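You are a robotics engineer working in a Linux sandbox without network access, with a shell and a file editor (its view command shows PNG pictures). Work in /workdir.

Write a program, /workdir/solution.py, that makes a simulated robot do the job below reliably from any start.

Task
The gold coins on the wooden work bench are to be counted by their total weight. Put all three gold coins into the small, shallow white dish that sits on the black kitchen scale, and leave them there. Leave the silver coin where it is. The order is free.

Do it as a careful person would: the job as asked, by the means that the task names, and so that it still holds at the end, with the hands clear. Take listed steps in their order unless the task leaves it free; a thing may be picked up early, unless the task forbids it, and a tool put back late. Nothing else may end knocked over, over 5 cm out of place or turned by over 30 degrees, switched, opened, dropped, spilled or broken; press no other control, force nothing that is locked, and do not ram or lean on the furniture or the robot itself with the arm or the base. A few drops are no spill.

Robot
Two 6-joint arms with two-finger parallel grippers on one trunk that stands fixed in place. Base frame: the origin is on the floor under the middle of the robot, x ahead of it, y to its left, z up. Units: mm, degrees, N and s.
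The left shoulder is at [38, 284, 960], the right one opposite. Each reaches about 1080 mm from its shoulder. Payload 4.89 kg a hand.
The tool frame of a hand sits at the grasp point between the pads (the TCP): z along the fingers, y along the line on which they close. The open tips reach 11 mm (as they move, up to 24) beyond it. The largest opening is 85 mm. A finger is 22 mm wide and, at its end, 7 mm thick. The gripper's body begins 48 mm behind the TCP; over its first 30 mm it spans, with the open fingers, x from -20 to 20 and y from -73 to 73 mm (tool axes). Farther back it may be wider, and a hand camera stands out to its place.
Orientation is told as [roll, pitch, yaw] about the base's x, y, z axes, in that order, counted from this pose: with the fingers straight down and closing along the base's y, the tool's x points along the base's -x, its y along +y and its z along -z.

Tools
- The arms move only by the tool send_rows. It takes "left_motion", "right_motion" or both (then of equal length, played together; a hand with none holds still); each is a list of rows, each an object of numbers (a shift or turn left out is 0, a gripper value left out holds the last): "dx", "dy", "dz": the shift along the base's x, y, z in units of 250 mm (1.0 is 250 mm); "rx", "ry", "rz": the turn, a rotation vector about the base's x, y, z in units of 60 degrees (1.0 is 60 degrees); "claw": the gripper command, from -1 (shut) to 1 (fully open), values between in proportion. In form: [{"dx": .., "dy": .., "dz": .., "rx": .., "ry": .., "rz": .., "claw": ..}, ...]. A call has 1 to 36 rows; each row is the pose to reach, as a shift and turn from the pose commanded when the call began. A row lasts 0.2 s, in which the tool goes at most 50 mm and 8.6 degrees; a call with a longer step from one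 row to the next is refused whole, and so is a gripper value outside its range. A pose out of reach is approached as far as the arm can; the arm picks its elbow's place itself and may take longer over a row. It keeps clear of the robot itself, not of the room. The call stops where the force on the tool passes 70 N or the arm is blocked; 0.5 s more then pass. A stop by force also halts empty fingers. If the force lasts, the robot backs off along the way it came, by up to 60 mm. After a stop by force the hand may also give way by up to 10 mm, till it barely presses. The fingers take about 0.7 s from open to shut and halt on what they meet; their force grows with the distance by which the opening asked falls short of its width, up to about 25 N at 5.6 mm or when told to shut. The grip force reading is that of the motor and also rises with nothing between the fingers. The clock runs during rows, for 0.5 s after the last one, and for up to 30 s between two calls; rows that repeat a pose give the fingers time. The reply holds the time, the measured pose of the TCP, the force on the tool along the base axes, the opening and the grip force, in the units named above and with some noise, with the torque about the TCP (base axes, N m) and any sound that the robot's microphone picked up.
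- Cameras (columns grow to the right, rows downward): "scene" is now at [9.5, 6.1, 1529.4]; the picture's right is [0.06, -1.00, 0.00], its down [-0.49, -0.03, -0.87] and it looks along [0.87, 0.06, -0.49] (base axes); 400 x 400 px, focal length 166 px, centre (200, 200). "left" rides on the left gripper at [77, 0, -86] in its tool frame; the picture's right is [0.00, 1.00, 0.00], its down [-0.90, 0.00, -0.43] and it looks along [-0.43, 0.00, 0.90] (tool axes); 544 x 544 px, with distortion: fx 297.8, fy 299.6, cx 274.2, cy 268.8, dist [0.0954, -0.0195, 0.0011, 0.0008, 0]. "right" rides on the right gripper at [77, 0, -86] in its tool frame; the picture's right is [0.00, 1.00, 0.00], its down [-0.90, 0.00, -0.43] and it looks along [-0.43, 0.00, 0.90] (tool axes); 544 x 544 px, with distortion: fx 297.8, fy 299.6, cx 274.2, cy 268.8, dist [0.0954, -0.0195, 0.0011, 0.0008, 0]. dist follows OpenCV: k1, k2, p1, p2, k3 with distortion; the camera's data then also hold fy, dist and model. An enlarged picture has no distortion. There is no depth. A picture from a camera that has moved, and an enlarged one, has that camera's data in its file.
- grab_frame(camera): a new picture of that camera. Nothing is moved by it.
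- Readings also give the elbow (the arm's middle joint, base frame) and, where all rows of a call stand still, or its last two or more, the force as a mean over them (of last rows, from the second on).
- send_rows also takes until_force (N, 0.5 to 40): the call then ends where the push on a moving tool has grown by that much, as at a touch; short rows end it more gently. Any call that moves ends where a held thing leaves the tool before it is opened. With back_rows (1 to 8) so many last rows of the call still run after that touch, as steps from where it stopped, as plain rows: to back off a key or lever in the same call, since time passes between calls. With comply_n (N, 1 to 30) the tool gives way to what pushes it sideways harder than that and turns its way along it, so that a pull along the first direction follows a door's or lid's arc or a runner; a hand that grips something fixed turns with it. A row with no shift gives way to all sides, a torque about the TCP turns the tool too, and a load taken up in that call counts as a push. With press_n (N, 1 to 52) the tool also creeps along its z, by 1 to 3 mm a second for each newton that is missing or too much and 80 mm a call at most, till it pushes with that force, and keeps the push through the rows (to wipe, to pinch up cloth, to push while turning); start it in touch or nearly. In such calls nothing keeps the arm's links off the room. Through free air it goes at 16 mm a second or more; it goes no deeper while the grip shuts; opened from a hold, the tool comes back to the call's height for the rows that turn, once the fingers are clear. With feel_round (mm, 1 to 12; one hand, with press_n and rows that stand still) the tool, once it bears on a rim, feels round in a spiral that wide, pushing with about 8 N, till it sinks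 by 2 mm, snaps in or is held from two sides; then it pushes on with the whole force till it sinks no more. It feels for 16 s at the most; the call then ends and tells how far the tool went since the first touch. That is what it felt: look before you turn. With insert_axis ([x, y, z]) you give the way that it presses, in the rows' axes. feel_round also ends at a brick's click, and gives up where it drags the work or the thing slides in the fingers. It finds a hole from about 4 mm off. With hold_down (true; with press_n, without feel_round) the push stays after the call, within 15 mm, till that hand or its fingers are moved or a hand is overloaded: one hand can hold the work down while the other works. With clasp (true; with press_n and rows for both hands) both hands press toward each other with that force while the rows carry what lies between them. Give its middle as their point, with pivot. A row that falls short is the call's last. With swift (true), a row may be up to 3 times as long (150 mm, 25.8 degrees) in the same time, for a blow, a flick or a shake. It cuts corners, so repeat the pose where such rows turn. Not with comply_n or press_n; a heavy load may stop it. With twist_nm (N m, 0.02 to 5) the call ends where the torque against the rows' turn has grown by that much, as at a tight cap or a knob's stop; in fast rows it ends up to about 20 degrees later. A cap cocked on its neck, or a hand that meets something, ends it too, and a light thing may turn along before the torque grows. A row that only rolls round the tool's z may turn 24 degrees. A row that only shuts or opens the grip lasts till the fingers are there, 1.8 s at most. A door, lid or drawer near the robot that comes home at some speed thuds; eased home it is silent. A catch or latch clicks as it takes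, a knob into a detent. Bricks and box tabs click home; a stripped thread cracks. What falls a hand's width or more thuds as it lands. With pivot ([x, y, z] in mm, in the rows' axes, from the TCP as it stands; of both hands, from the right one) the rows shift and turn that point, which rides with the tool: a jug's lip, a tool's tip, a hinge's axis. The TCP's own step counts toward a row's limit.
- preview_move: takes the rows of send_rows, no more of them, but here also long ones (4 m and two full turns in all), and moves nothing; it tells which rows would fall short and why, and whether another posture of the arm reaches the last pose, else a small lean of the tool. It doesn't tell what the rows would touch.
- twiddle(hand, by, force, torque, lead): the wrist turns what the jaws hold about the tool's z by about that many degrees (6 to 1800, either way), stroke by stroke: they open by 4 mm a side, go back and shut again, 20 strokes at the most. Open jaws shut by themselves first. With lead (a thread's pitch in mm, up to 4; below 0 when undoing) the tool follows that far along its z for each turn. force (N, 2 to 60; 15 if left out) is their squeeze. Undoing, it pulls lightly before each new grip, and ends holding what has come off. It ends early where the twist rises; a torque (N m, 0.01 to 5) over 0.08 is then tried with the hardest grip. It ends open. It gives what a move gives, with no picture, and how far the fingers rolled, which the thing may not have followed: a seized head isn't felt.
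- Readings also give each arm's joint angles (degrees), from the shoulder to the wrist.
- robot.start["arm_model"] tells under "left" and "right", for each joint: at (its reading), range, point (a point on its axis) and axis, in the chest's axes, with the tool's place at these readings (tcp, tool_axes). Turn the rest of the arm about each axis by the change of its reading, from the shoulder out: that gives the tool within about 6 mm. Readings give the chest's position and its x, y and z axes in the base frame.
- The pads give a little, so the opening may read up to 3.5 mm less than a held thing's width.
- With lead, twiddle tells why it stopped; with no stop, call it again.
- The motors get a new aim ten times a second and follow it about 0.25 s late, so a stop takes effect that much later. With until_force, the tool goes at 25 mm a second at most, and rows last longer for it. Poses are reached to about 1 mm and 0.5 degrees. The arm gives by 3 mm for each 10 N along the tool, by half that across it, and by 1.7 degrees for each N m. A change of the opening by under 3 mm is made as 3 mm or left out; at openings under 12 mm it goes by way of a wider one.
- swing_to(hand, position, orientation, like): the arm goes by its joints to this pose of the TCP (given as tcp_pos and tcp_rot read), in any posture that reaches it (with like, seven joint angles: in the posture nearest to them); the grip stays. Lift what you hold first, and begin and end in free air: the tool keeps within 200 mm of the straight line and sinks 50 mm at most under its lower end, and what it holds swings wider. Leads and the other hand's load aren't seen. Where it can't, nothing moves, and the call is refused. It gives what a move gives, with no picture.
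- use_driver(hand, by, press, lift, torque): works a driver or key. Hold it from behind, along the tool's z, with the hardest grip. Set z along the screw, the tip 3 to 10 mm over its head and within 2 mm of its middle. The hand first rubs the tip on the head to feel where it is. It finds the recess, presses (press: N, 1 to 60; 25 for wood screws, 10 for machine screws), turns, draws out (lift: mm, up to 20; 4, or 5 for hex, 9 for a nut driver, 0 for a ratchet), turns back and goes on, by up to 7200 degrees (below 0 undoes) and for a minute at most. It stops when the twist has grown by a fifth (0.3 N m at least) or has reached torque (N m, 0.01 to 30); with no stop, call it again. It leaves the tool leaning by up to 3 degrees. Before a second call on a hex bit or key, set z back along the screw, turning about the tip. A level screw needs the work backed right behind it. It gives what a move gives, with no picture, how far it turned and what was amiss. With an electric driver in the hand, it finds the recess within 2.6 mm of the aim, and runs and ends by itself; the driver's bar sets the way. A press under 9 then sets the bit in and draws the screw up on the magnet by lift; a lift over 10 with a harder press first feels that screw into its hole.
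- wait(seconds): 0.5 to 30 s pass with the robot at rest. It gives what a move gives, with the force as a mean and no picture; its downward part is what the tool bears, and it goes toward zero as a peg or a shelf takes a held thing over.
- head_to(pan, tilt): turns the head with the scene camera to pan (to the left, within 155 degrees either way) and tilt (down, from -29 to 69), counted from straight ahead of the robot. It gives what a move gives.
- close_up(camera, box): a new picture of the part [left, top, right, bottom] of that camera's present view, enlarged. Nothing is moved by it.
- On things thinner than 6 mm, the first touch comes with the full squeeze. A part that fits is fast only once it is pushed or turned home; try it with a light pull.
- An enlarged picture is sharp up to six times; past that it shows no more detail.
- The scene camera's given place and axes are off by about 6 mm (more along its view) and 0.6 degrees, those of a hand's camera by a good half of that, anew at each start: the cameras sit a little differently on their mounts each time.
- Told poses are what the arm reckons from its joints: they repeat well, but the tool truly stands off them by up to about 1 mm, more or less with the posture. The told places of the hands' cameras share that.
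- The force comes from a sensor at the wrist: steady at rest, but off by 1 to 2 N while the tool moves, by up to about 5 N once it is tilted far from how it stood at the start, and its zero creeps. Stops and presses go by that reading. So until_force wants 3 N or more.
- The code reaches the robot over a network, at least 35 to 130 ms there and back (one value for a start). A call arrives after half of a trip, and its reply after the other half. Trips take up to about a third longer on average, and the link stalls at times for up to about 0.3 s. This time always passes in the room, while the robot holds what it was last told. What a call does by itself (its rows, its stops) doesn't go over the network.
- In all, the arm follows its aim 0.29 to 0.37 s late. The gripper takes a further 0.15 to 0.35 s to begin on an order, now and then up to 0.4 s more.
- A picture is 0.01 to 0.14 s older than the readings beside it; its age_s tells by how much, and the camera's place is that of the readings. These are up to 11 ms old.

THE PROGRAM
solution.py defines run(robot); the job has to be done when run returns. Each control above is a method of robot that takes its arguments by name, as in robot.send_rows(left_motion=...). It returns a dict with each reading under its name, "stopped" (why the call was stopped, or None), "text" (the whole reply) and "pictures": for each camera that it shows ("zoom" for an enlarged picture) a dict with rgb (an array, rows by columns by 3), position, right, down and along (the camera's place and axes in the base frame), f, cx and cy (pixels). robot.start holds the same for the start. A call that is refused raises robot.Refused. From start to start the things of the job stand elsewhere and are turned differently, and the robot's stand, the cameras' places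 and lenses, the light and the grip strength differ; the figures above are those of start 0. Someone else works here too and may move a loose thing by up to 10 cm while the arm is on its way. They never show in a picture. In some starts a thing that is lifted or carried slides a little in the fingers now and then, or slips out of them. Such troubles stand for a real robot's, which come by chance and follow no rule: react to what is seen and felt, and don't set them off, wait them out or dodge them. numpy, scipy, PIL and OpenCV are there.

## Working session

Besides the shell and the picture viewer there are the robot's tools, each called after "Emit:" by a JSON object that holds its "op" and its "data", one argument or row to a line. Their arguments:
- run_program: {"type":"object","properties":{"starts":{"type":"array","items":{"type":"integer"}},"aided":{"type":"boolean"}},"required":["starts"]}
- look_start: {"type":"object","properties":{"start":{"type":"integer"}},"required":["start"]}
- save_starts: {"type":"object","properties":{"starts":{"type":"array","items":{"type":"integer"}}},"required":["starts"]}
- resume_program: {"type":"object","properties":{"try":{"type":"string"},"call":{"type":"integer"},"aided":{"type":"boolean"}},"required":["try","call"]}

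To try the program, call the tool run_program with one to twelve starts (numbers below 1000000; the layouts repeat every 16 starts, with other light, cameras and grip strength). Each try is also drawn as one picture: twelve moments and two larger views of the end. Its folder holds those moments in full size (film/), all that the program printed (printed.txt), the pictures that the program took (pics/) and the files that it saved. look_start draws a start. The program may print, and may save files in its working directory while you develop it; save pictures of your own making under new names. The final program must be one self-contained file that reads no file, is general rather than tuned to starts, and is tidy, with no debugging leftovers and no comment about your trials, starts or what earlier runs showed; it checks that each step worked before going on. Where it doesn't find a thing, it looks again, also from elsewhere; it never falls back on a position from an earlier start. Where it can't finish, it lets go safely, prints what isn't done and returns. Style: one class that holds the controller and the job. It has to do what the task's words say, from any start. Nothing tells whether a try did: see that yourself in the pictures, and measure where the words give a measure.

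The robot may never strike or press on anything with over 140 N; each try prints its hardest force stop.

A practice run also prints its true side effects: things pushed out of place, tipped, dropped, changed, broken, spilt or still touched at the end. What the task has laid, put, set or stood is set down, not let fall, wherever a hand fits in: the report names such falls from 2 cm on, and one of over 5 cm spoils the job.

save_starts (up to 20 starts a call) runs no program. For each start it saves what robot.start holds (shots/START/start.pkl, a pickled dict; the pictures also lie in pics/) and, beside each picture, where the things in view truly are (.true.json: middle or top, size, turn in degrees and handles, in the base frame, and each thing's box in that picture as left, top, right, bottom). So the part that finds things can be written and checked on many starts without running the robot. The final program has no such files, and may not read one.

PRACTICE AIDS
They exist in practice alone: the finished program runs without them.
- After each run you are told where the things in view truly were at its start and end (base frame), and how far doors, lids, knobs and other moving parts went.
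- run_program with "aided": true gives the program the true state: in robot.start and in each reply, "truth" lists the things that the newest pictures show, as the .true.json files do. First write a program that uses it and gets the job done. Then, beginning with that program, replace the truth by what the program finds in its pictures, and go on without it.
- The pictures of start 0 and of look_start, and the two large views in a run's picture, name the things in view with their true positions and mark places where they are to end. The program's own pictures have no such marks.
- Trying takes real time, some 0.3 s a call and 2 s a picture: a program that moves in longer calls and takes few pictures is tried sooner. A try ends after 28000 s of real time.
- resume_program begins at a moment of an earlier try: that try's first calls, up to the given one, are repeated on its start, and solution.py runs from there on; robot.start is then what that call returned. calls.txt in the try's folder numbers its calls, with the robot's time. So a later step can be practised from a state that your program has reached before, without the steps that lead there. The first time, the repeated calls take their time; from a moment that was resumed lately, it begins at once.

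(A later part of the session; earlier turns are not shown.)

View /tmp/m_scene0.png

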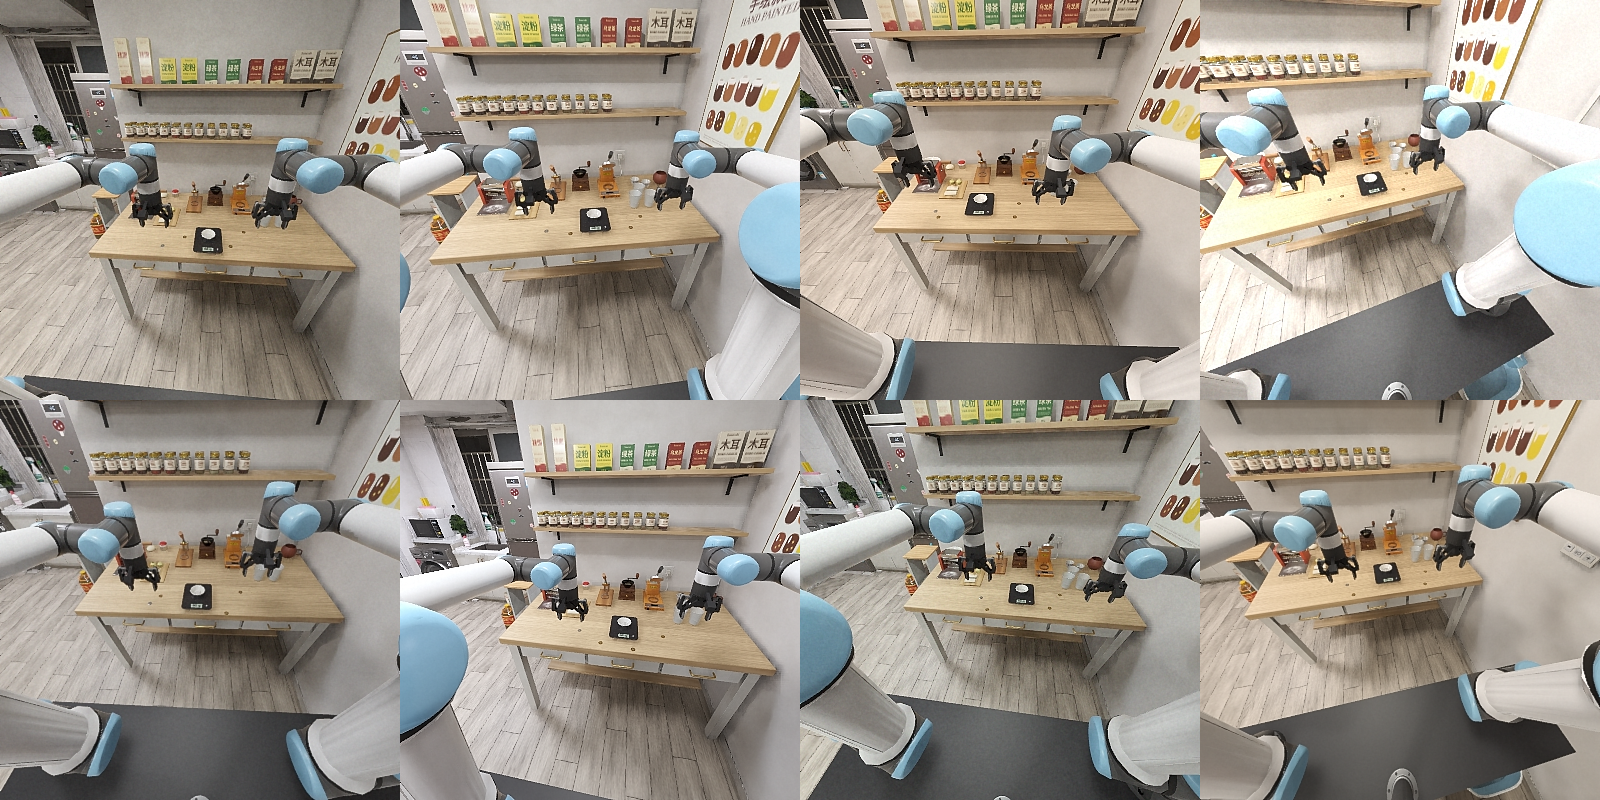

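View /tmp/m_scene1.png

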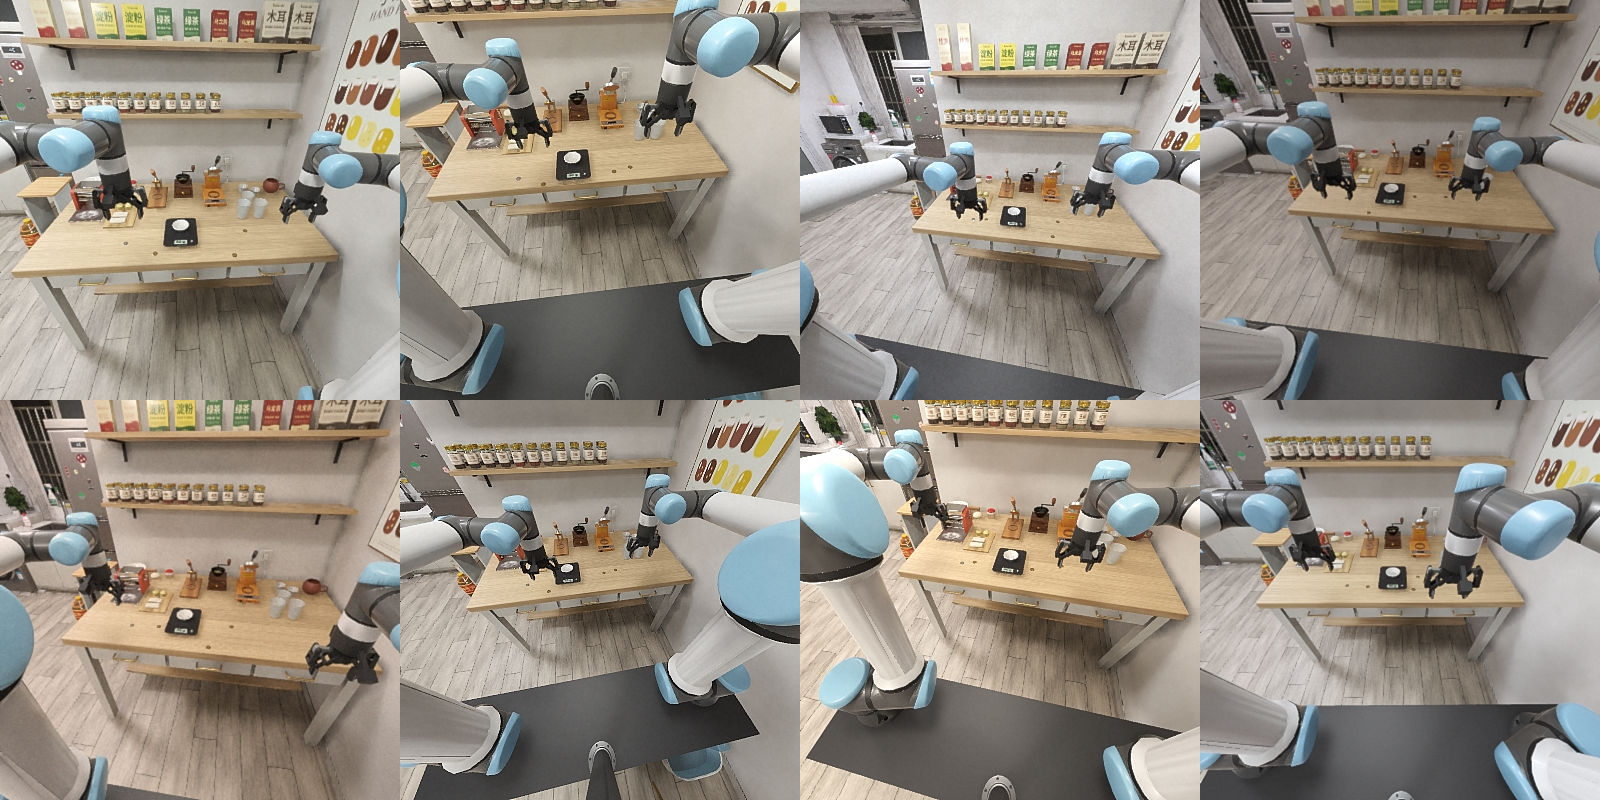

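View /tmp/m_left0.png

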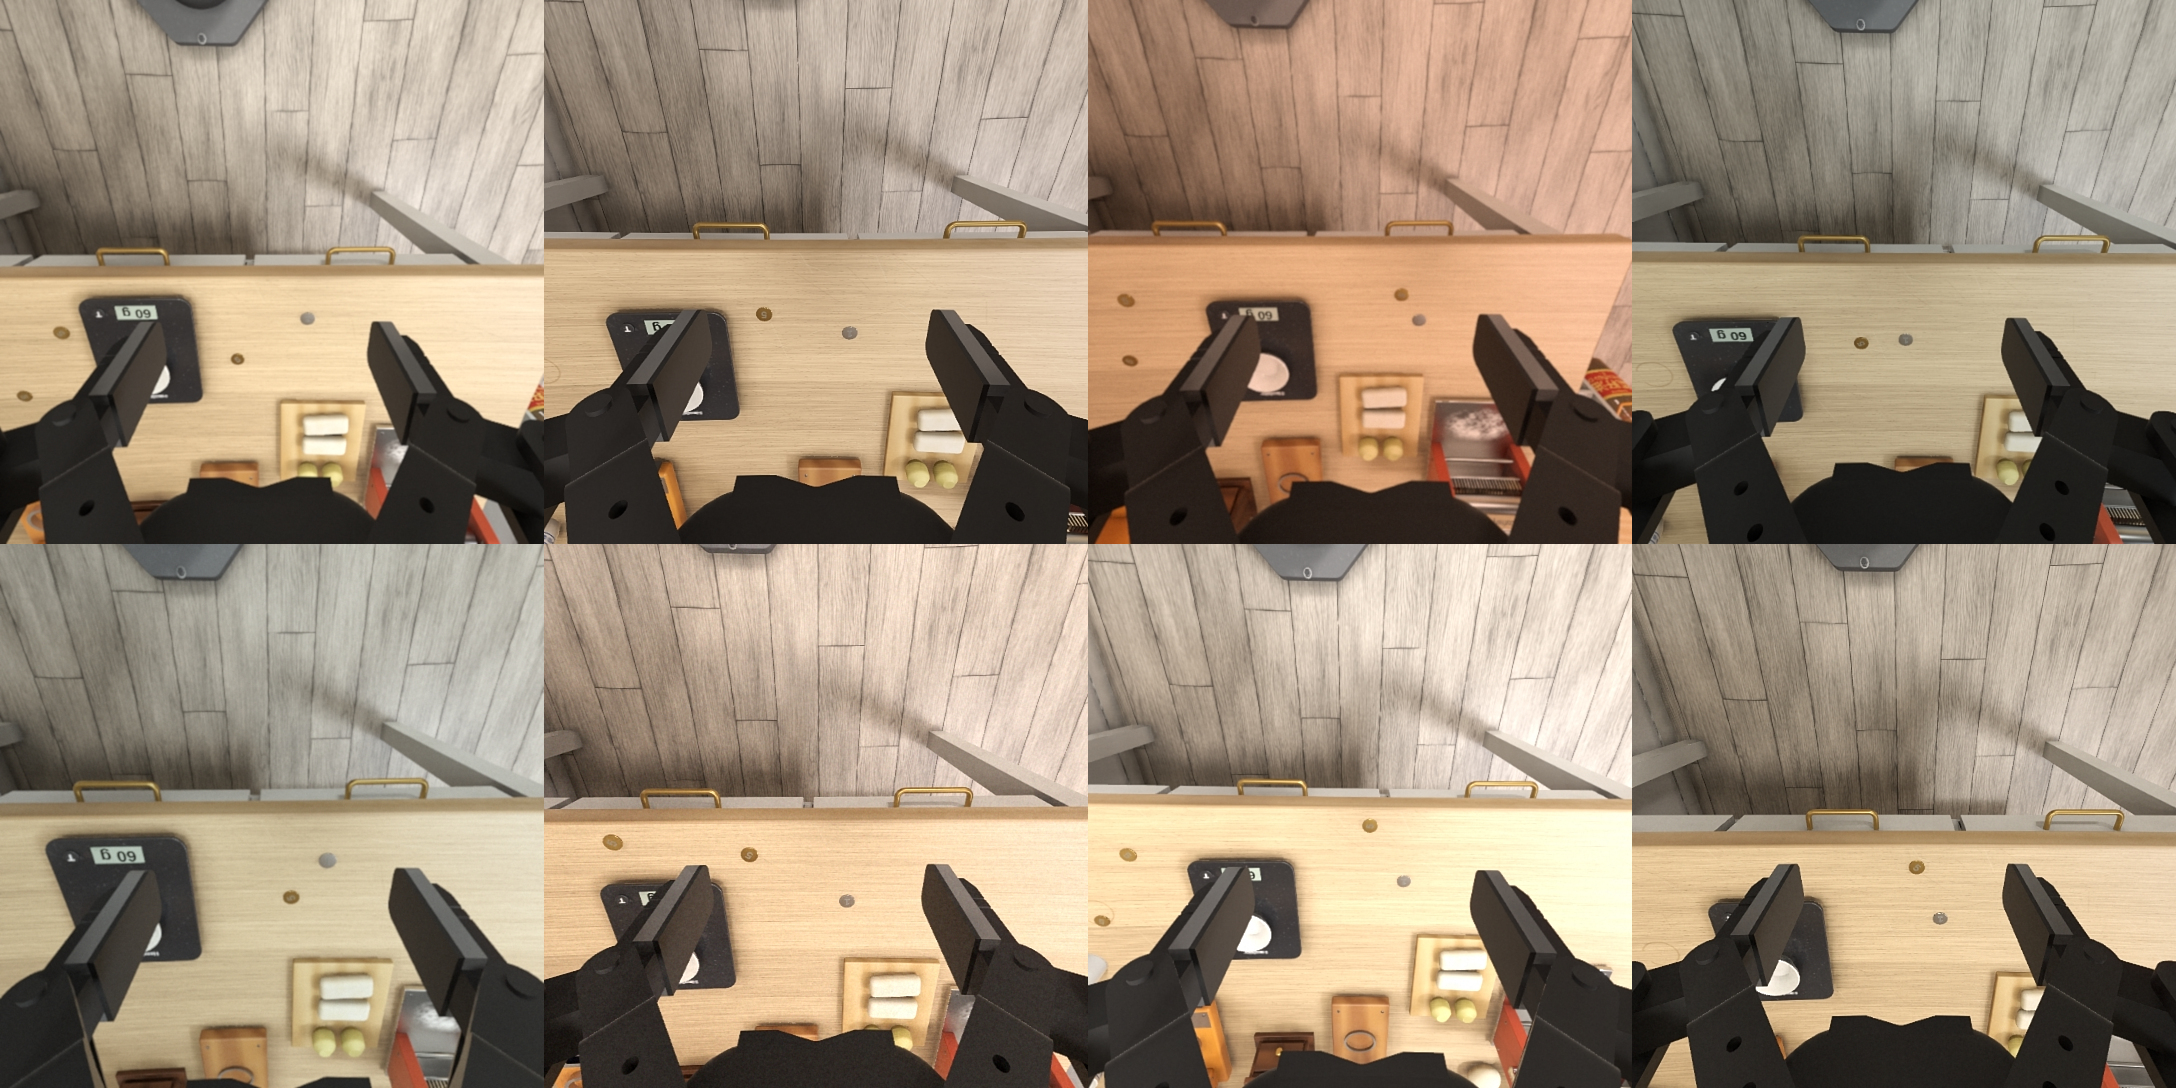

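View /tmp/m_right1.png

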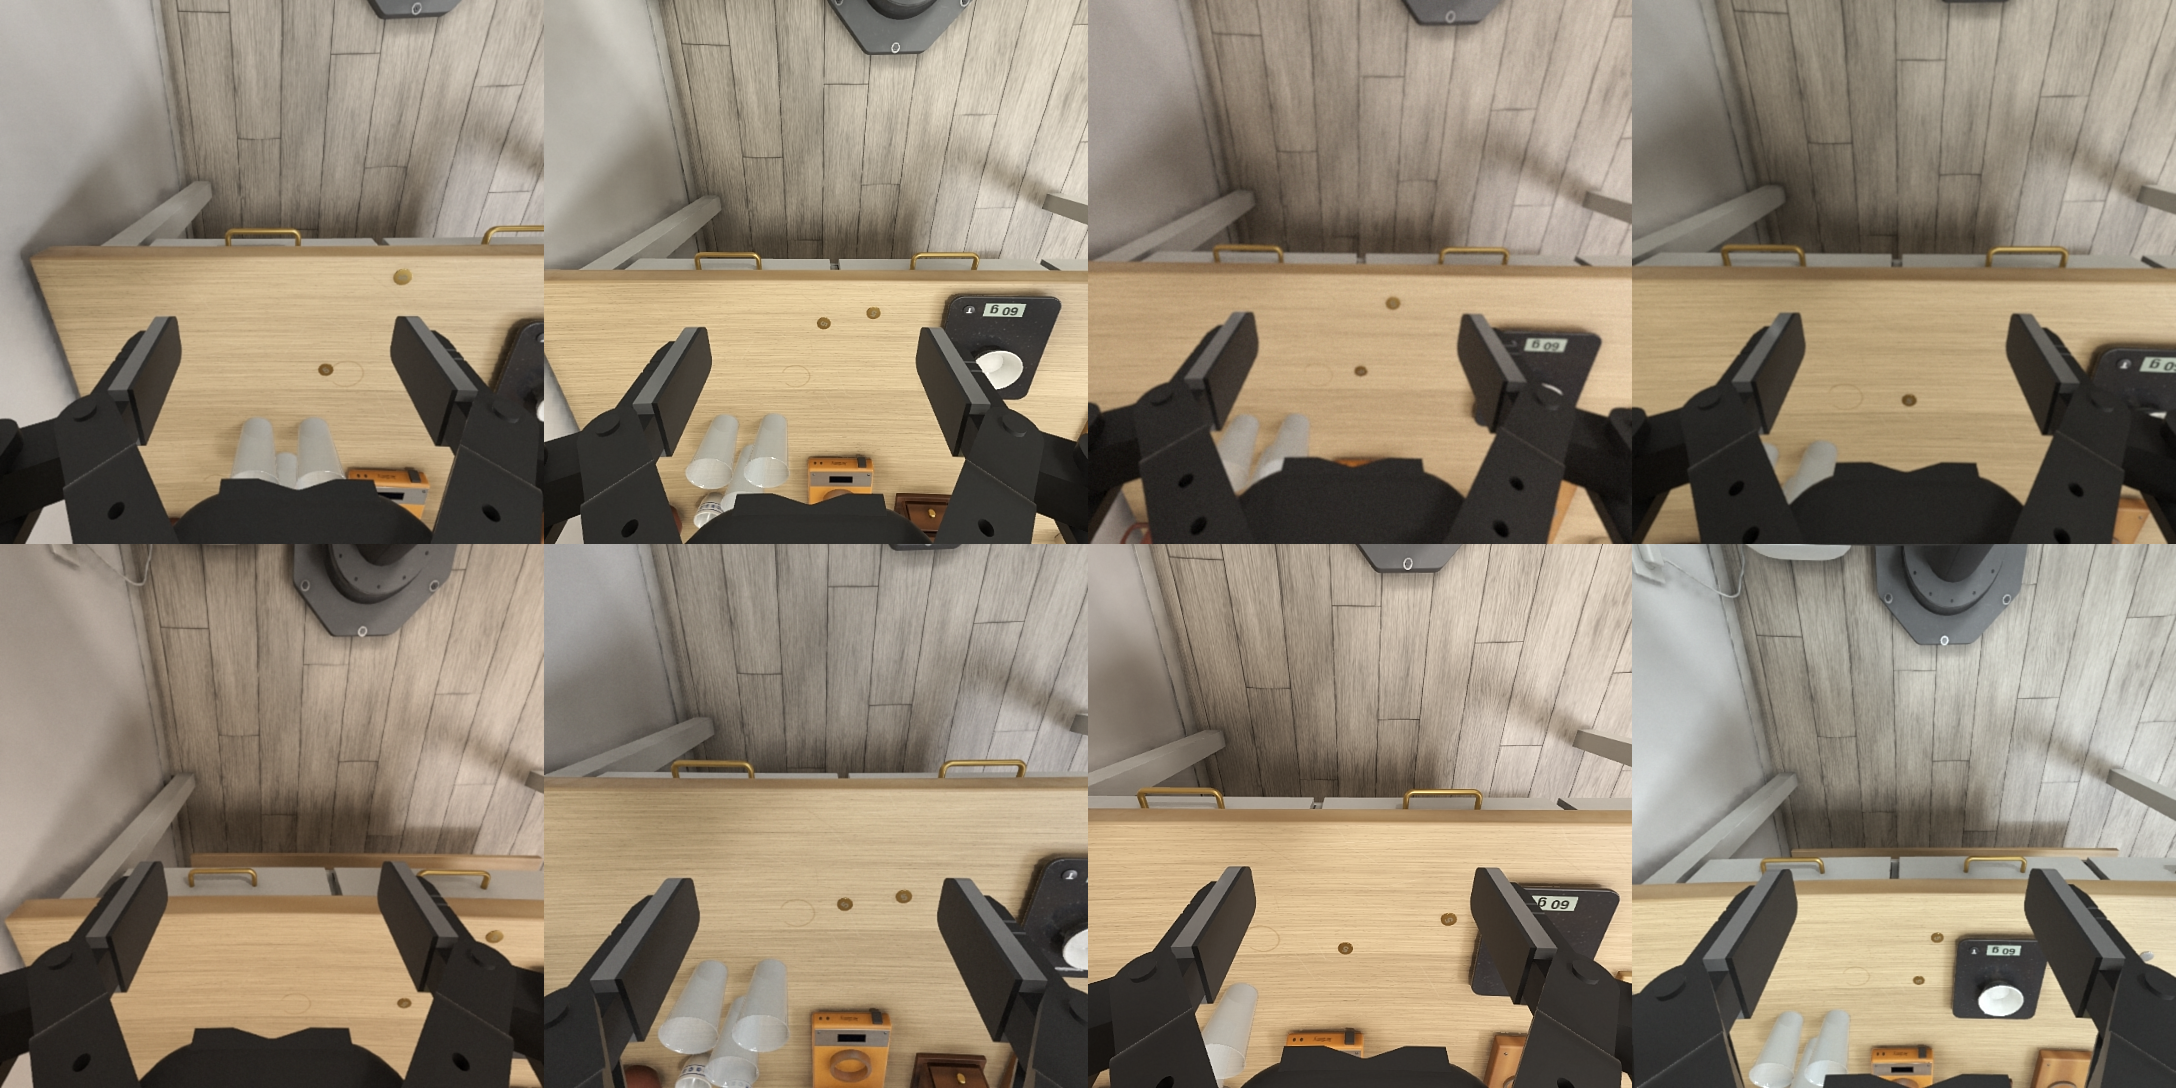

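```bash
mkdir -p /workdir/dev; cd /workdir; cat > solution.py <<'EOF'
import numpy as np, pickle
from scipy.spatial.transform import Rotation as Rot
R0=np.diag([-1.,1,-1])
class C:
    def __init__(s,robot):
        s.r=robot; s.last=robot.start; s.log=[]
        s.cmd={h:s.pose(h) for h in('left','right')}
    def pose(s,h):
        return np.array(s.last[h+'_tcp_pos'],float), Rot.from_euler('xyz',s.last[h+'_tcp_rot'],degrees=True).as_matrix()@R0
    def rep(s,tag,h):
        l=s.last
        print(tag,l['time_s'],l[h+'_tcp_pos'],l[h+'_tcp_rot'],'cmd',s.cmd[h][0].round(1),'F',l[h+'_force'],'gap',l[h+'_finger_gap'],l[h+'_finger_force'],l['stopped'],list(l.get('pictures',{})))
    def rows(s,h,p,R,gap,step,n=None):
        p0,Rc=s.cmd[h]
        d=np.array(p)-p0; rv=Rot.from_matrix(R@Rc.T).as_rotvec(degrees=True)
        n=n or max(1,int(np.ceil(max(np.linalg.norm(d)/step,np.linalg.norm(rv)/8))))
        out=[]
        for i in range(1,n+1):
            a=d*i/n/250;b=rv*i/n/60
            row=dict(dx=a[0],dy=a[1],dz=a[2],rx=b[0],ry=b[1],rz=b[2])
            if gap is not None: row['claw']=gap/42.5-1
            out.append({k:float(v) for k,v in row.items()})
        return out
    def move(s,h,p,R=None,gap=None,step=40,hold=0,tag='move',**kw):
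        R=s.cmd[h][1] if R is None else R
        rows=s.rows(h,p,R,gap,step); rows+=[rows[-1]]*hold
        s.last=s.r.send_rows(**{h+'_motion':rows},**kw)
        s.cmd[h]=(np.array(p,float),R)
        s.rep(tag,h)
        if s.last['stopped']:
            print(s.last['text'])
            s.cmd[h]=(s.pose(h)[0],R)
    def grab(s,cam,tag,box=None):
        o=s.r.close_up(camera=cam,box=box) if box else s.r.grab_frame(camera=cam)
        for k,p in o['pictures'].items():
            s.log.append((tag,p,{k:v for k,v in s.last.items() if k!='pictures'}))
            print('pic',tag,k,p['rgb'].shape,p['f'],p['cx'],p['cy'],list(o))
def ori(yaw=0,pitch=0): return Rot.from_euler('xyz',[0,pitch,yaw],degrees=True).as_matrix()@R0
def run(robot):
    c=C(robot)
    T=robot.start['truth']; print(T)
    T=T['things'] if isinstance(T,dict) else T
    coins=[np.array(t['centre']) for t in T if t['name']=='coin']
    dish=[np.array(t['top']) for t in T if t['name']=='cake dish'][0]
    c.grab('scene','z',[130,180,290,290])
    c.move('left',[760,230,1100],ori()); print(c.last['text']); c.grab('left','survey')
    c.move('right',[760,-230,1100],ori()); c.grab('right','survey')
    c.move('left',[520,400,1100],ori())
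    h='right'
    p=coins[0]
    c.move(h,[dish[0],dish[1],920],ori(),gap=36); c.grab(h,'dish'); c.grab(h,'dishz',[180,130,370,320])
    c.move(h,[p[0],p[1],900],ori()); c.grab(h,'coin')
    c.move(h,[p[0],p[1],832],ori()); c.grab(h,'coin')
    c.move(h,[p[0],p[1],815],step=1,until_force=3,tag='touch')
    c.last=robot.wait(seconds=0.5); c.rep('wait',h)
    q=c.cmd[h][0]
    c.move(h,q+[0,0,1],hold=2,tag='up1')
    c.move(h,q+[0,0,1],gap=0,hold=4,tag='close'); c.grab(h,'held')
    c.move(h,q+[0,0,11],step=5,tag='lift')
    c.move(h,[q[0],q[1],875],step=20,tag='lift'); c.grab(h,'held')
    c.move(h,[dish[0],dish[1],875],step=20,tag='carry'); c.grab(h,'over')
    c.move(h,[dish[0],dish[1],853],step=20,tag='down')
    c.move(h,[dish[0],dish[1],835],step=1,until_force=3,tag='touch')
    c.last=robot.wait(seconds=0.5); c.rep('wait',h)
    q=c.cmd[h][0]
    c.move(h,q+[0,0,1],hold=2,tag='up1')
    c.move(h,q+[0,0,1],gap=30,hold=4,tag='open'); c.grab(h,'put')
    c.move(h,q+[0,0,60],step=15,tag='up'); c.grab(h,'put')
    c.move(h,q+[-60,0,60],ori(0,-35),gap=85,tag='side'); c.grab(h,'side')
    print(robot.preview_move(right_motion=c.rows(h,[920,153,850],ori(),None,40))['text'])
    pickle.dump(c.log,open('log.pkl','wb'))
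EOF
```

```text
(no output)
```

Emit:
{"op": "run_program", "data": {
  "starts": [0],
  "aided": true
}}

```text
start 0: the program ran to its end; ended at 39 s after 34 calls; force stops 0; side effects: none; picture: runs/002_start0/film.png
truly, at the start (base frame, mm): coin middle [750.0, -134.0, 801.0], turned -146.0 degrees; cake dish top [808.0, 0.0, 822.0], turned -90.0 degrees; coin middle [813.0, 149.0, 801.0], turned 116.0 degrees; coin middle [885.0, -233.0, 801.0], turned 12.0 degrees; coin middle [728.0, 270.0, 801.0], turned -90.0 degrees; kitchen scale tare button middle [702.0, -55.0, 819.0], slid to -0.0 (shut 0.0, open 2.0)
truly, at the end (base frame, mm): coin middle [750.0, -133.0, 801.0], turned -146.0 degrees; cake dish top [808.0, 0.0, 822.0], turned -90.0 degrees; coin middle [813.0, 149.0, 801.0], turned 116.0 degrees; coin middle [885.0, -233.0, 801.0], turned 12.0 degrees; sauce dish middle [808.0, 0.0, 830.0], turned -90.0 degrees; kitchen scale middle [788.0, 0.0, 809.0], turned -90.0 degrees; kitchen scale tare button middle [702.0, -55.0, 819.0], slid to -0.0 (shut 0.0, open 2.0); tea spoon drawer middle [846.0, -50.0, 667.0], slid to 0.0 (shut 0.0, open 328.0); coin middle [728.0, 270.0, 801.0], turned -90.0 degrees; stiff noodle dough bar middle [950.0, 310.0, 821.0], turned -86.0 degrees; cup sealer power switch middle [1076.0, -205.0, 817.0], turned to -10.0 degrees (shut -10.0, open 10.0); stiff noodle dough bar middle [1005.0, 310.0, 821.0], turned -91.0 degrees; pastry board middle [1020.0, 305.0, 806.0], turned -90.0 degrees; chilled bean paste portion middle [1080.0, 280.0, 828.0], turned -90.0 degrees
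truly, parts that move: kitchen scale tare button slides from 0 (shut) to 2 (open) mm: -0 at the start, -0 to -0 on the way, -0 at the end; cake press lever turns from 0 (shut) to 44 (open) degrees: -0 at the start, -0 to -0 on the way, -0 at the end; cup sealer lever turns from 0 (shut) to 44 (open) degrees: -0 at the start, -0 to -0 on the way, -0 at the end; cup sealer power switch turns from -10 (shut) to 10 (open) degrees: -10 at the start, -10 to -10 on the way, -10 at the end; tea spoon drawer slides from 0 (shut) to 328 (open) mm: 0 at the start, 0 to 0 on the way, 0 at the end; clip drawer slides from 0 (shut) to 328 (open) mm: 0 at the start, 0 to 0 on the way, 0 at the end; pastry tool drawer slides from 0 (shut) to 328 (open) mm: 0 at the start, 0 to 0 on the way, 0 at the end
er right (544, 544, 3) 297.8 274.2 268.8 ['stopped', 'text', 'taken', 'truth', 'pictures']
down 27.3 [807.9, -0.4, 853.1] [0.1, -0.1, -0.1] cmd [808.   0. 853.] F [0.3, -0.2, 0.5] gap 0.0 19.1 None []
touch 29.9 [808.2, -0.3, 845.6] [0.1, -0.1, -0.1] cmd [808.   0. 835.] F [0.1, -0.3, 1.0] gap 0.0 18.9 stopped in row 10 (right hand): the force on the tool changed by as much as was asked; the commanded pose now lies on the row's line, as far along as the tool got []
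time_s: 29.9
left_tcp_pos: [519.9, 399.8, 1099.6]
left_tcp_rot: [0.0, -0.1, 0.0]
left_force: [-0.2, 0.6, 1.0]
left_wrist_torque: [-0.09, -0.02, 0.01]
left_finger_gap: 85.3
left_finger_force: 0.1
left_joint angles: [-14.4, -6.7, 0.0, 102.7, 96.0, 90.0, -14.4]
left_elbow: [14.0, 401.0, 1381.9]
right_tcp_pos: [808.2, -0.3, 845.6]
right_tcp_rot: [0.1, -0.1, -0.1]
right_force: [0.1, -0.3, 1.0]
right_wrist_torque: [0.04, 0.01, 0.03]
right_finger_gap: 0.0
right_finger_force: 18.9
right_joint angles: [20.3, 59.2, 0.0, 44.1, 103.4, 89.9, 20.4]
right_elbow: [400.0, -286.9, 1177.9]
right joints allow a turn about the tool's z of: [150.0, -190.0]
chest position: [0.0, 0.1, 959.8]
chest axes: [[1.0, 0.0, 0.0], [0.0, 1.0, 0.0], [0.0, 0.0, 1.0]]
head pan, tilt: [3.7, 29.6]
stopped in row 10 (right hand): the force on the tool changed by as much as was asked; the commanded pose now lies on the row's line, as far along as the tool got
wait 30.9 [808.2, -0.3, 845.6] [0.1, -0.1, -0.1] cmd [ 8.082e+02 -3.000e-01  8.456e+02] F [0.1, 0.2, 0.7] gap 0.0 18.6 None []
up1 32.3 [808.2, -0.1, 846.7] [0.1, -0.1, -0.1] cmd [ 8.082e+02 -3.000e-01  8.466e+02] F [0.2, 0.1, 0.7] gap 0.0 18.9 None []
open 34.7 [808.2, -0.1, 846.7] [0.1, -0.1, -0.1] cmd [ 8.082e+02 -3.000e-01  8.466e+02] F [0.4, 0.2, 0.7] gap 30.0 0.0 None []
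pic put right (544, 544, 3) 297.8 274.2 268.8 ['stopped', 'text', 'taken', 'truth', 'pictures']
up 36.5 [808.4, -0.0, 905.9] [0.1, -0.2, -0.1] cmd [ 8.082e+02 -3.000e-01  9.056e+02] F [0.3, -0.1, -0.3] gap 30.0 0.0 None []
pic put right (544, 544, 3) 297.8 274.2 268.8 ['stopped', 'text', 'taken', 'truth', 'pictures']
side 38.4 [747.5, -0.2, 906.2] [0.4, -35.2, 0.0] cmd [ 7.482e+02 -3.000e-01  9.056e+02] F [0.7, -1.2, -0.7] gap 85.3 0.2 None []
pic side right (544, 544, 3) 297.8 274.2 268.8 ['stopped', 'text', 'taken', 'truth', 'pictures']
right hand would fall short: row 5, 6 (row 5: joint 3 at its end (1 is at the shoulder); short by 40.0 mm and 6.0 degrees; no clear posture reaches the last pose from here)
```

```bash
cd /workdir; ls runs/002_start0 runs/002_start0/pics; grep -E '^(move|touch|wait|up1|close|lift|carry|down|open|up|side|pic)' runs/002_start0/printed.txt | cut -c1-170
```

```text
runs/002_start0:
calls.txt
film
film.png
log.pkl
pics
printed.txt
solution.py

runs/002_start0/pics:
000_left.json
000_left.png
000_right.json
000_right.png
000_scene.json
000_scene.png
001_zoom.json
001_zoom.png
003_left.json
003_left.png
005_right.json
005_right.png
009_right.json
009_right.png
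010_zoom.json
010_zoom.png
012_right.json
012_right.png
015_right.json
015_right.png
021_right.json
021_right.png
025_right.json
025_right.png
027_right.json
027_right.png
034_right.json
034_right.png
037_right.json
037_right.png
039_right.json
039_right.png
pic z zoom (400, 400, 3) 415.5 175.0 112.5 ['stopped', 'text', '2.50 times; it has an f, cx and cy of its own', 'truth', 'pictures']
move 2.3 [760.0, 229.7, 1100.3] [0.0, 0.0, 0.0] cmd [ 760.  230. 1100.] F [-0.2, 0.2, -0.4] gap 85.3 0.0 None []
pic survey left (544, 544, 3) 297.8 274.2 268.8 ['stopped', 'text', 'taken', 'truth', 'pictures']
move 4.6 [760.4, -230.2, 1099.9] [0.0, 0.1, 0.0] cmd [ 760. -230. 1100.] F [0.2, 0.5, -0.1] gap 85.3 0.1 None []
pic survey right (544, 544, 3) 297.8 274.2 268.8 ['stopped', 'text', 'taken', 'truth', 'pictures']
move 7.1 [519.6, 400.2, 1099.3] [-0.1, -0.2, 0.0] cmd [ 520.  400. 1100.] F [-0.2, 0.6, 0.6] gap 85.3 0.0 None []
move 9.5 [807.7, 0.3, 920.3] [0.0, -0.1, -0.1] cmd [808.   0. 920.] F [0.5, 0.2, 0.3] gap 35.9 0.0 None []
pic dish right (544, 544, 3) 297.8 274.2 268.8 ['stopped', 'text', 'taken', 'truth', 'pictures']
pic dishz zoom (544, 544, 3) 861.9 269.9 394.8 ['stopped', 'text', '2.89 times; it has an f, cx and cy of its own', 'truth', 'pictures']
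move 11.5 [750.2, -134.2, 900.0] [0.2, -0.2, -0.1] cmd [ 750. -134.  900.] F [0.5, 0.2, 0.3] gap 35.9 0.1 None []
pic coin right (544, 544, 3) 297.8 274.2 268.8 ['stopped', 'text', 'taken', 'truth', 'pictures']
move 12.8 [750.5, -134.2, 832.5] [0.1, -0.1, -0.1] cmd [ 750. -134.  832.] F [0.4, 0.6, 0.1] gap 35.9 0.1 None []
pic coin right (544, 544, 3) 297.8 274.2 268.8 ['stopped', 'text', 'taken', 'truth', 'pictures']
touch 15.8 [750.2, -134.0, 822.8] [0.1, -0.1, -0.1] cmd [ 750. -134.  815.] F [0.2, 0.2, 1.3] gap 36.5 0.2 stopped in row 11 (right hand): the force on the tool changed b
wait 16.9 [750.2, -134.1, 822.9] [0.1, -0.1, -0.1] cmd [ 750.2 -134.   822.8] F [0.3, 0.3, 0.6] gap 35.9 0.1 None []
up1 18.3 [750.1, -134.1, 824.2] [0.1, -0.1, -0.1] cmd [ 750.2 -134.   823.8] F [0.4, 0.0, 0.3] gap 35.9 0.1 None []
close 20.9 [750.2, -134.3, 825.7] [0.1, -0.1, -0.1] cmd [ 750.2 -134.   823.8] F [-1.0, -0.6, 4.2] gap 0.0 14.7 None []
pic held right (544, 544, 3) 297.8 274.2 268.8 ['stopped', 'text', 'taken', 'truth', 'pictures']
lift 22.1 [750.0, -134.3, 833.9] [0.1, -0.1, -0.1] cmd [ 750.2 -134.   833.8] F [0.2, -0.1, 0.3] gap 0.0 18.5 stopped in row 2 (right hand): the held thing left the tool;
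lift 23.4 [750.3, -134.3, 875.2] [0.1, -0.1, -0.1] cmd [ 750.2 -134.   875. ] F [-0.2, 0.1, -0.2] gap 0.0 18.4 None []
pic held right (544, 544, 3) 297.8 274.2 268.8 ['stopped', 'text', 'taken', 'truth', 'pictures']
carry 26.0 [808.3, -0.4, 875.6] [0.1, -0.1, -0.1] cmd [808.   0. 875.] F [-0.5, -0.2, -0.1] gap 0.0 18.5 None []
pic over right (544, 544, 3) 297.8 274.2 268.8 ['stopped', 'text', 'taken', 'truth', 'pictures']
down 27.3 [807.9, -0.4, 853.1] [0.1, -0.1, -0.1] cmd [808.   0. 853.] F [0.3, -0.2, 0.5] gap 0.0 19.1 None []
touch 29.9 [808.2, -0.3, 845.6] [0.1, -0.1, -0.1] cmd [808.   0. 835.] F [0.1, -0.3, 1.0] gap 0.0 18.9 stopped in row 10 (right hand): the force on the tool changed by as
wait 30.9 [808.2, -0.3, 845.6] [0.1, -0.1, -0.1] cmd [ 8.082e+02 -3.000e-01  8.456e+02] F [0.1, 0.2, 0.7] gap 0.0 18.6 None []
up1 32.3 [808.2, -0.1, 846.7] [0.1, -0.1, -0.1] cmd [ 8.082e+02 -3.000e-01  8.466e+02] F [0.2, 0.1, 0.7] gap 0.0 18.9 None []
open 34.7 [808.2, -0.1, 846.7] [0.1, -0.1, -0.1] cmd [ 8.082e+02 -3.000e-01  8.466e+02] F [0.4, 0.2, 0.7] gap 30.0 0.0 None []
pic put right (544, 544, 3) 297.8 274.2 268.8 ['stopped', 'text', 'taken', 'truth', 'pictures']
up 36.5 [808.4, -0.0, 905.9] [0.1, -0.2, -0.1] cmd [ 8.082e+02 -3.000e-01  9.056e+02] F [0.3, -0.1, -0.3] gap 30.0 0.0 None []
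pic put right (544, 544, 3) 297.8 274.2 268.8 ['stopped', 'text', 'taken', 'truth', 'pictures']
side 38.4 [747.5, -0.2, 906.2] [0.4, -35.2, 0.0] cmd [ 7.482e+02 -3.000e-01  9.056e+02] F [0.7, -1.2, -0.7] gap 85.3 0.2 None []
pic side right (544, 544, 3) 297.8 274.2 268.8 ['stopped', 'text', 'taken', 'truth', 'pictures']
```

View /workdir/runs/002_start0/film.png

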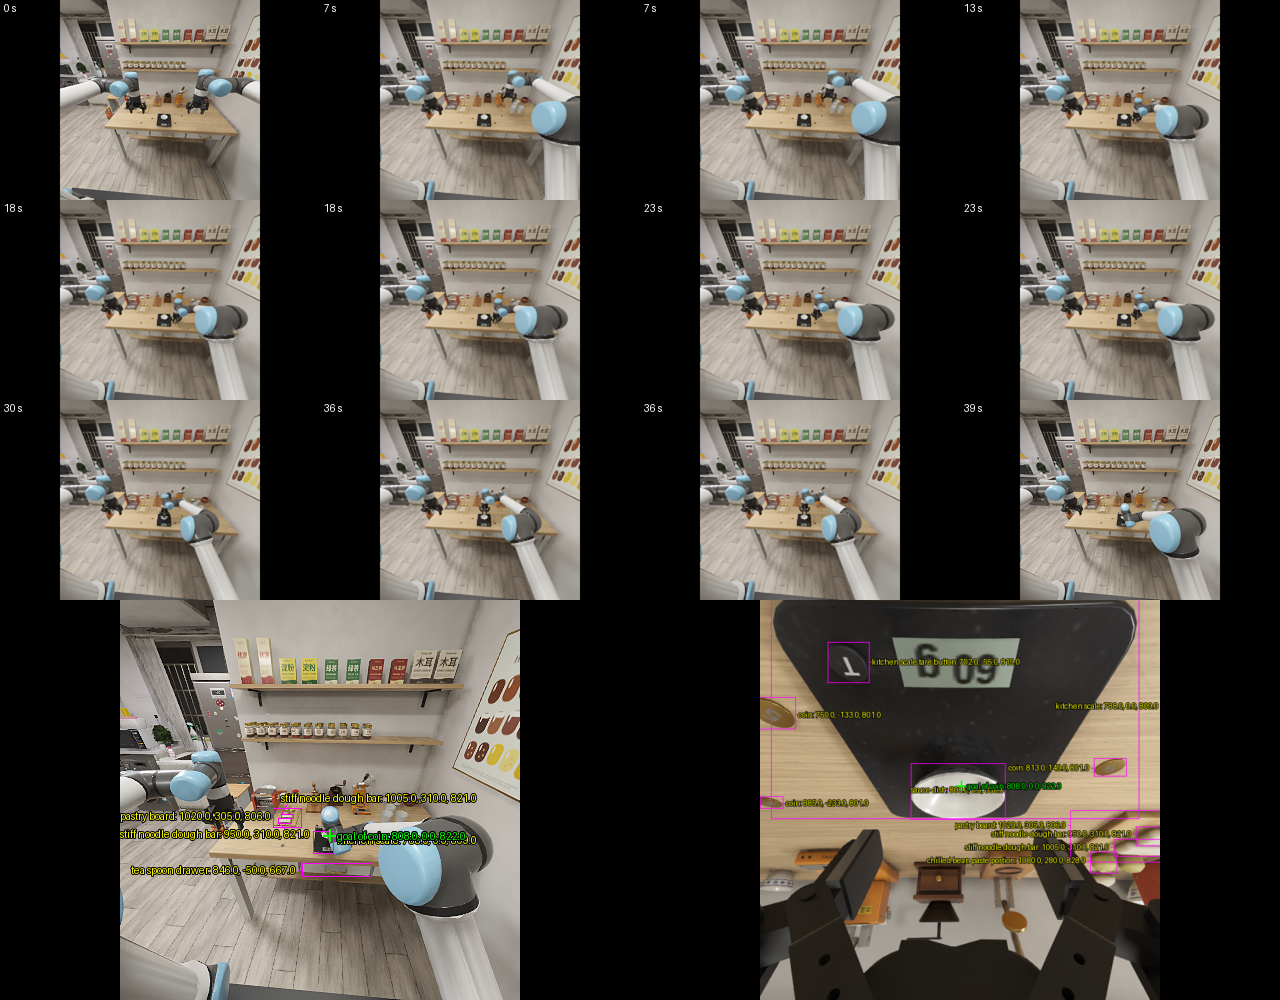

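```bash
cd /workdir; cat > dev/mont.py <<'EOF'
import sys
from PIL import Image, ImageDraw
def mont(files,out,cols=4,n=400):
    rows=(len(files)+cols-1)//cols
    im=Image.new('RGB',(n*cols,n*rows))
    for i,f in enumerate(files):
        a=Image.open(f).convert('RGB').resize((n,n),Image.LANCZOS)
        ImageDraw.Draw(a).text((3,3),'/'.join(f.split('/')[-3:]).replace('/pics',''),fill=(255,0,255))
        im.paste(a,((i%cols)*n,(i//cols)*n))
    im.save(out)
if __name__=='__main__':
    mont(sys.argv[4:],sys.argv[1],int(sys.argv[2]),int(sys.argv[3]))
EOF
P=runs/002_start0/pics; python3 dev/mont.py /tmp/a.png 4 480 $P/001_zoom.png $P/003_left.png $P/005_right.png $P/009_right.png $P/010_zoom.png $P/012_right.png $P/015_right.png $P/021_right.png; cat runs/002_start0/calls.txt | cut -c1-150 | head -40; grep -A3 -B3 "held thing" runs/002_start0/printed.txt | cut -c1-400
```

```text
1 0.1 s close_up
2 2.3 s send_rows
3 2.4 s grab_frame
4 4.6 s send_rows
5 4.7 s grab_frame
6 7.1 s send_rows
7 9.5 s send_rows
8 9.6 s grab_frame
9 9.7 s close_up
10 11.5 s send_rows
11 11.6 s grab_frame
12 12.8 s send_rows
13 12.9 s grab_frame
14 15.8 s send_rows
15 16.9 s wait
16 18.3 s send_rows
17 20.9 s send_rows
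18 21.0 s grab_frame
19 22.1 s send_rows
20 23.4 s send_rows
21 23.6 s grab_frame
22 26.0 s send_rows
23 26.1 s grab_frame
24 27.3 s send_rows
25 29.9 s send_rows
26 30.9 s wait
27 32.3 s send_rows
28 34.7 s send_rows
29 34.8 s grab_frame
30 36.5 s send_rows
31 36.6 s grab_frame
32 38.4 s send_rows
33 38.5 s grab_frame
34 38.6 s preview_move
up1 18.3 [750.1, -134.1, 824.2] [0.1, -0.1, -0.1] cmd [ 750.2 -134.   823.8] F [0.4, 0.0, 0.3] gap 35.9 0.1 None []
close 20.9 [750.2, -134.3, 825.7] [0.1, -0.1, -0.1] cmd [ 750.2 -134.   823.8] F [-1.0, -0.6, 4.2] gap 0.0 14.7 None []
pic held right (544, 544, 3) 297.8 274.2 268.8 ['stopped', 'text', 'taken', 'truth', 'pictures']
lift 22.1 [750.0, -134.3, 833.9] [0.1, -0.1, -0.1] cmd [ 750.2 -134.   833.8] F [0.2, -0.1, 0.3] gap 0.0 18.5 stopped in row 2 (right hand): the held thing left the tool; the commanded pose is now the measured one []
time_s: 22.1
left_tcp_pos: [519.9, 399.8, 1099.6]
left_tcp_rot: [0.0, -0.1, 0.0]
--
chest position: [0.0, 0.1, 959.8]
chest axes: [[1.0, 0.0, 0.0], [0.0, 1.0, 0.0], [0.0, 0.0, 1.0]]
head pan, tilt: [3.7, 29.6]
stopped in row 2 (right hand): the held thing left the tool; the commanded pose is now the measured one
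lift 23.4 [750.3, -134.3, 875.2] [0.1, -0.1, -0.1] cmd [ 750.2 -134.   875. ] F [-0.2, 0.1, -0.2] gap 0.0 18.4 None []
pic held right (544, 544, 3) 297.8 274.2 268.8 ['stopped', 'text', 'taken', 'truth', 'pictures']
carry 26.0 [808.3, -0.4, 875.6] [0.1, -0.1, -0.1] cmd [808.   0. 875.] F [-0.5, -0.2, -0.1] gap 0.0 18.5 None []
```

View /tmp/a.png

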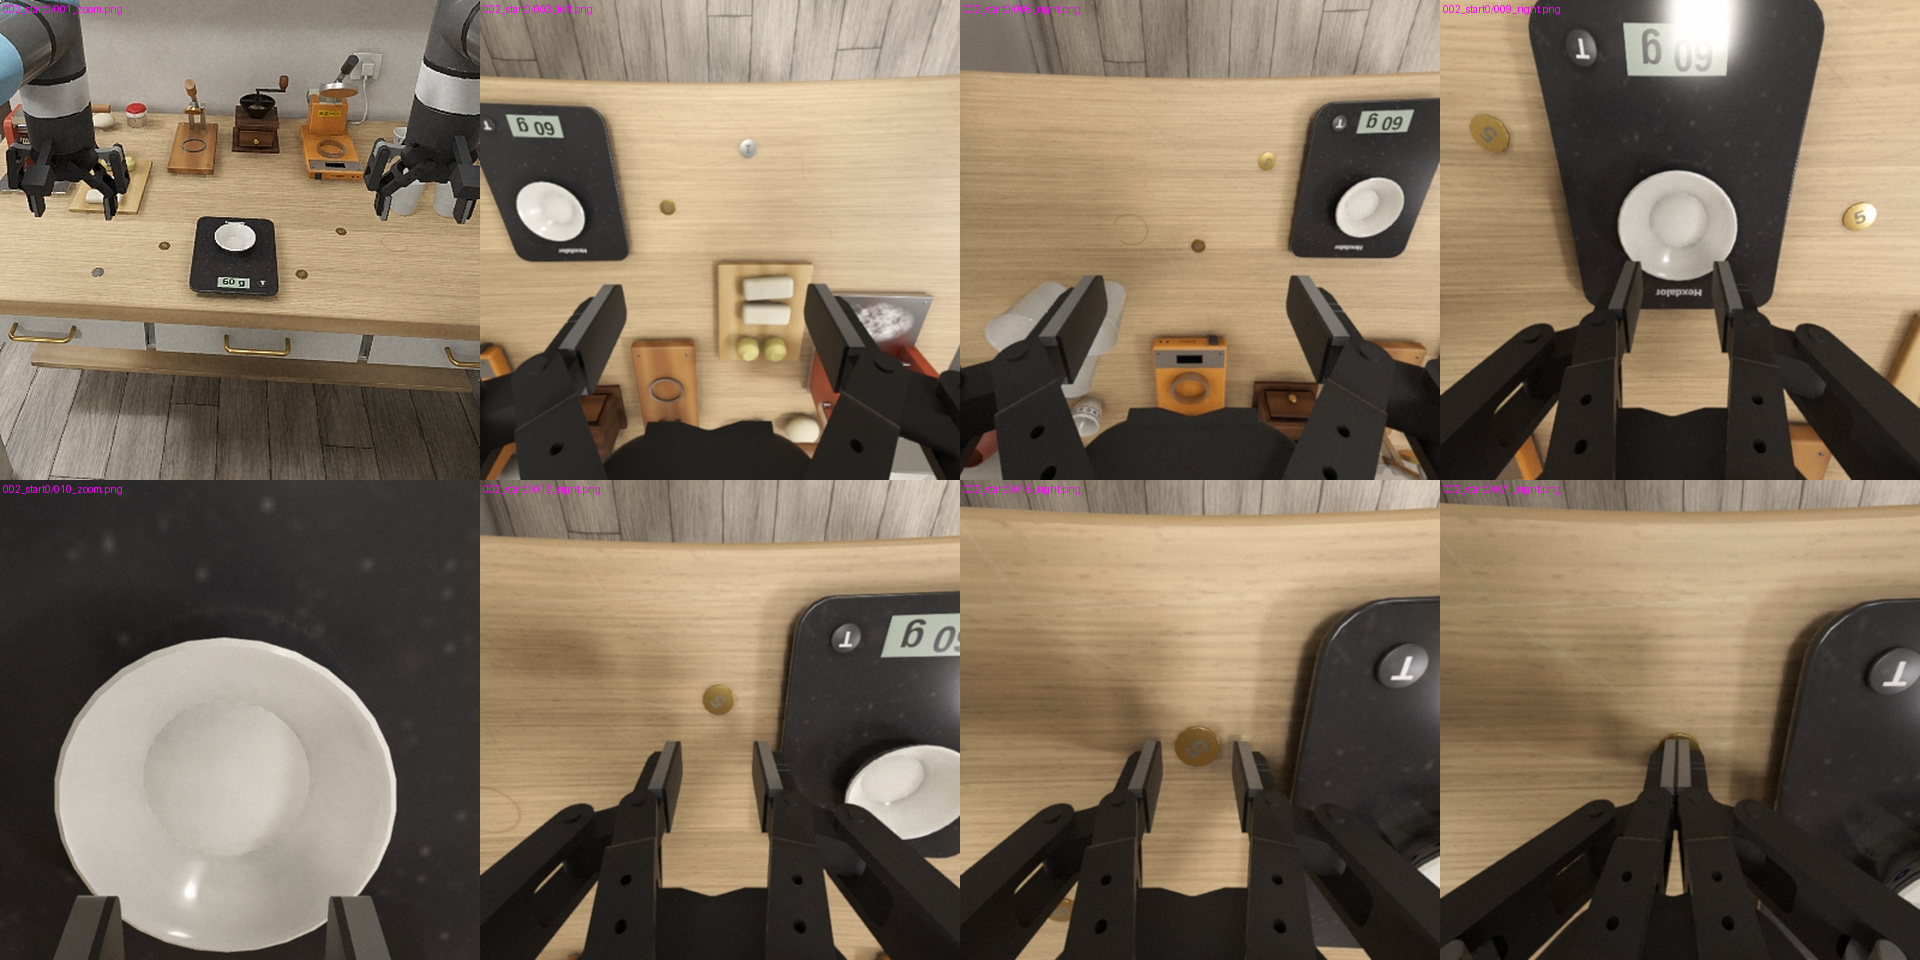

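```bash
cd /workdir; python3 - <<'EOF'
s=open('solution.py').read()
open('dev/base.py','w').write(s[:s.index('def run(')].replace("            print(s.last['text'])\n","").replace("            print('pic',tag,k,p['rgb'].shape,p['f'],p['cx'],p['cy'],list(o))\n",""))
EOF
cat dev/base.py > solution.py; cat >> solution.py <<'EOF'
def coinpos(c,h,near):
    o=c.r.grab_frame(camera=h)
    T=o['truth']; T=T['things'] if isinstance(T,dict) else T
    cs=[t for t in T if t['name']=='coin']
    t=min(cs,key=lambda t:np.linalg.norm(np.array(t['centre'])-near))
    print('   COIN',t['centre'],t['tilt'])
    return np.array(t['centre'])
def run(robot):
    c=C(robot)
    T=robot.start['truth']
    T=T['things'] if isinstance(T,dict) else T
    coins=[np.array(t['centre']) for t in T if t['name']=='coin']
    h='right'
    p=coins[0]
    for pre,g in [(0,22),(1,22),(-1,22),(1,19),(1,0),(0,0),(2,23)]:
        print('=== pre',pre,'gap',g)
        c.move(h,[p[0],p[1],860],ori(),gap=33)
        p=coinpos(c,h,p)
        c.move(h,[p[0],p[1],827],ori())
        c.move(h,[p[0],p[1],815],step=1,until_force=3,tag='touch')
        q=c.cmd[h][0]
        c.move(h,q+[0,0,-pre],hold=1,tag='pre')
        c.move(h,q+[0,0,-pre],gap=g,hold=4,tag='close')
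        c.move(h,q+[0,0,10],step=3,tag='lift')
        p=coinpos(c,h,p)
        c.move(h,q+[0,0,1],step=3,tag='down')
        c.move(h,q+[0,0,1],gap=33,hold=3,tag='open')
EOF
```

```text
(no output)
```

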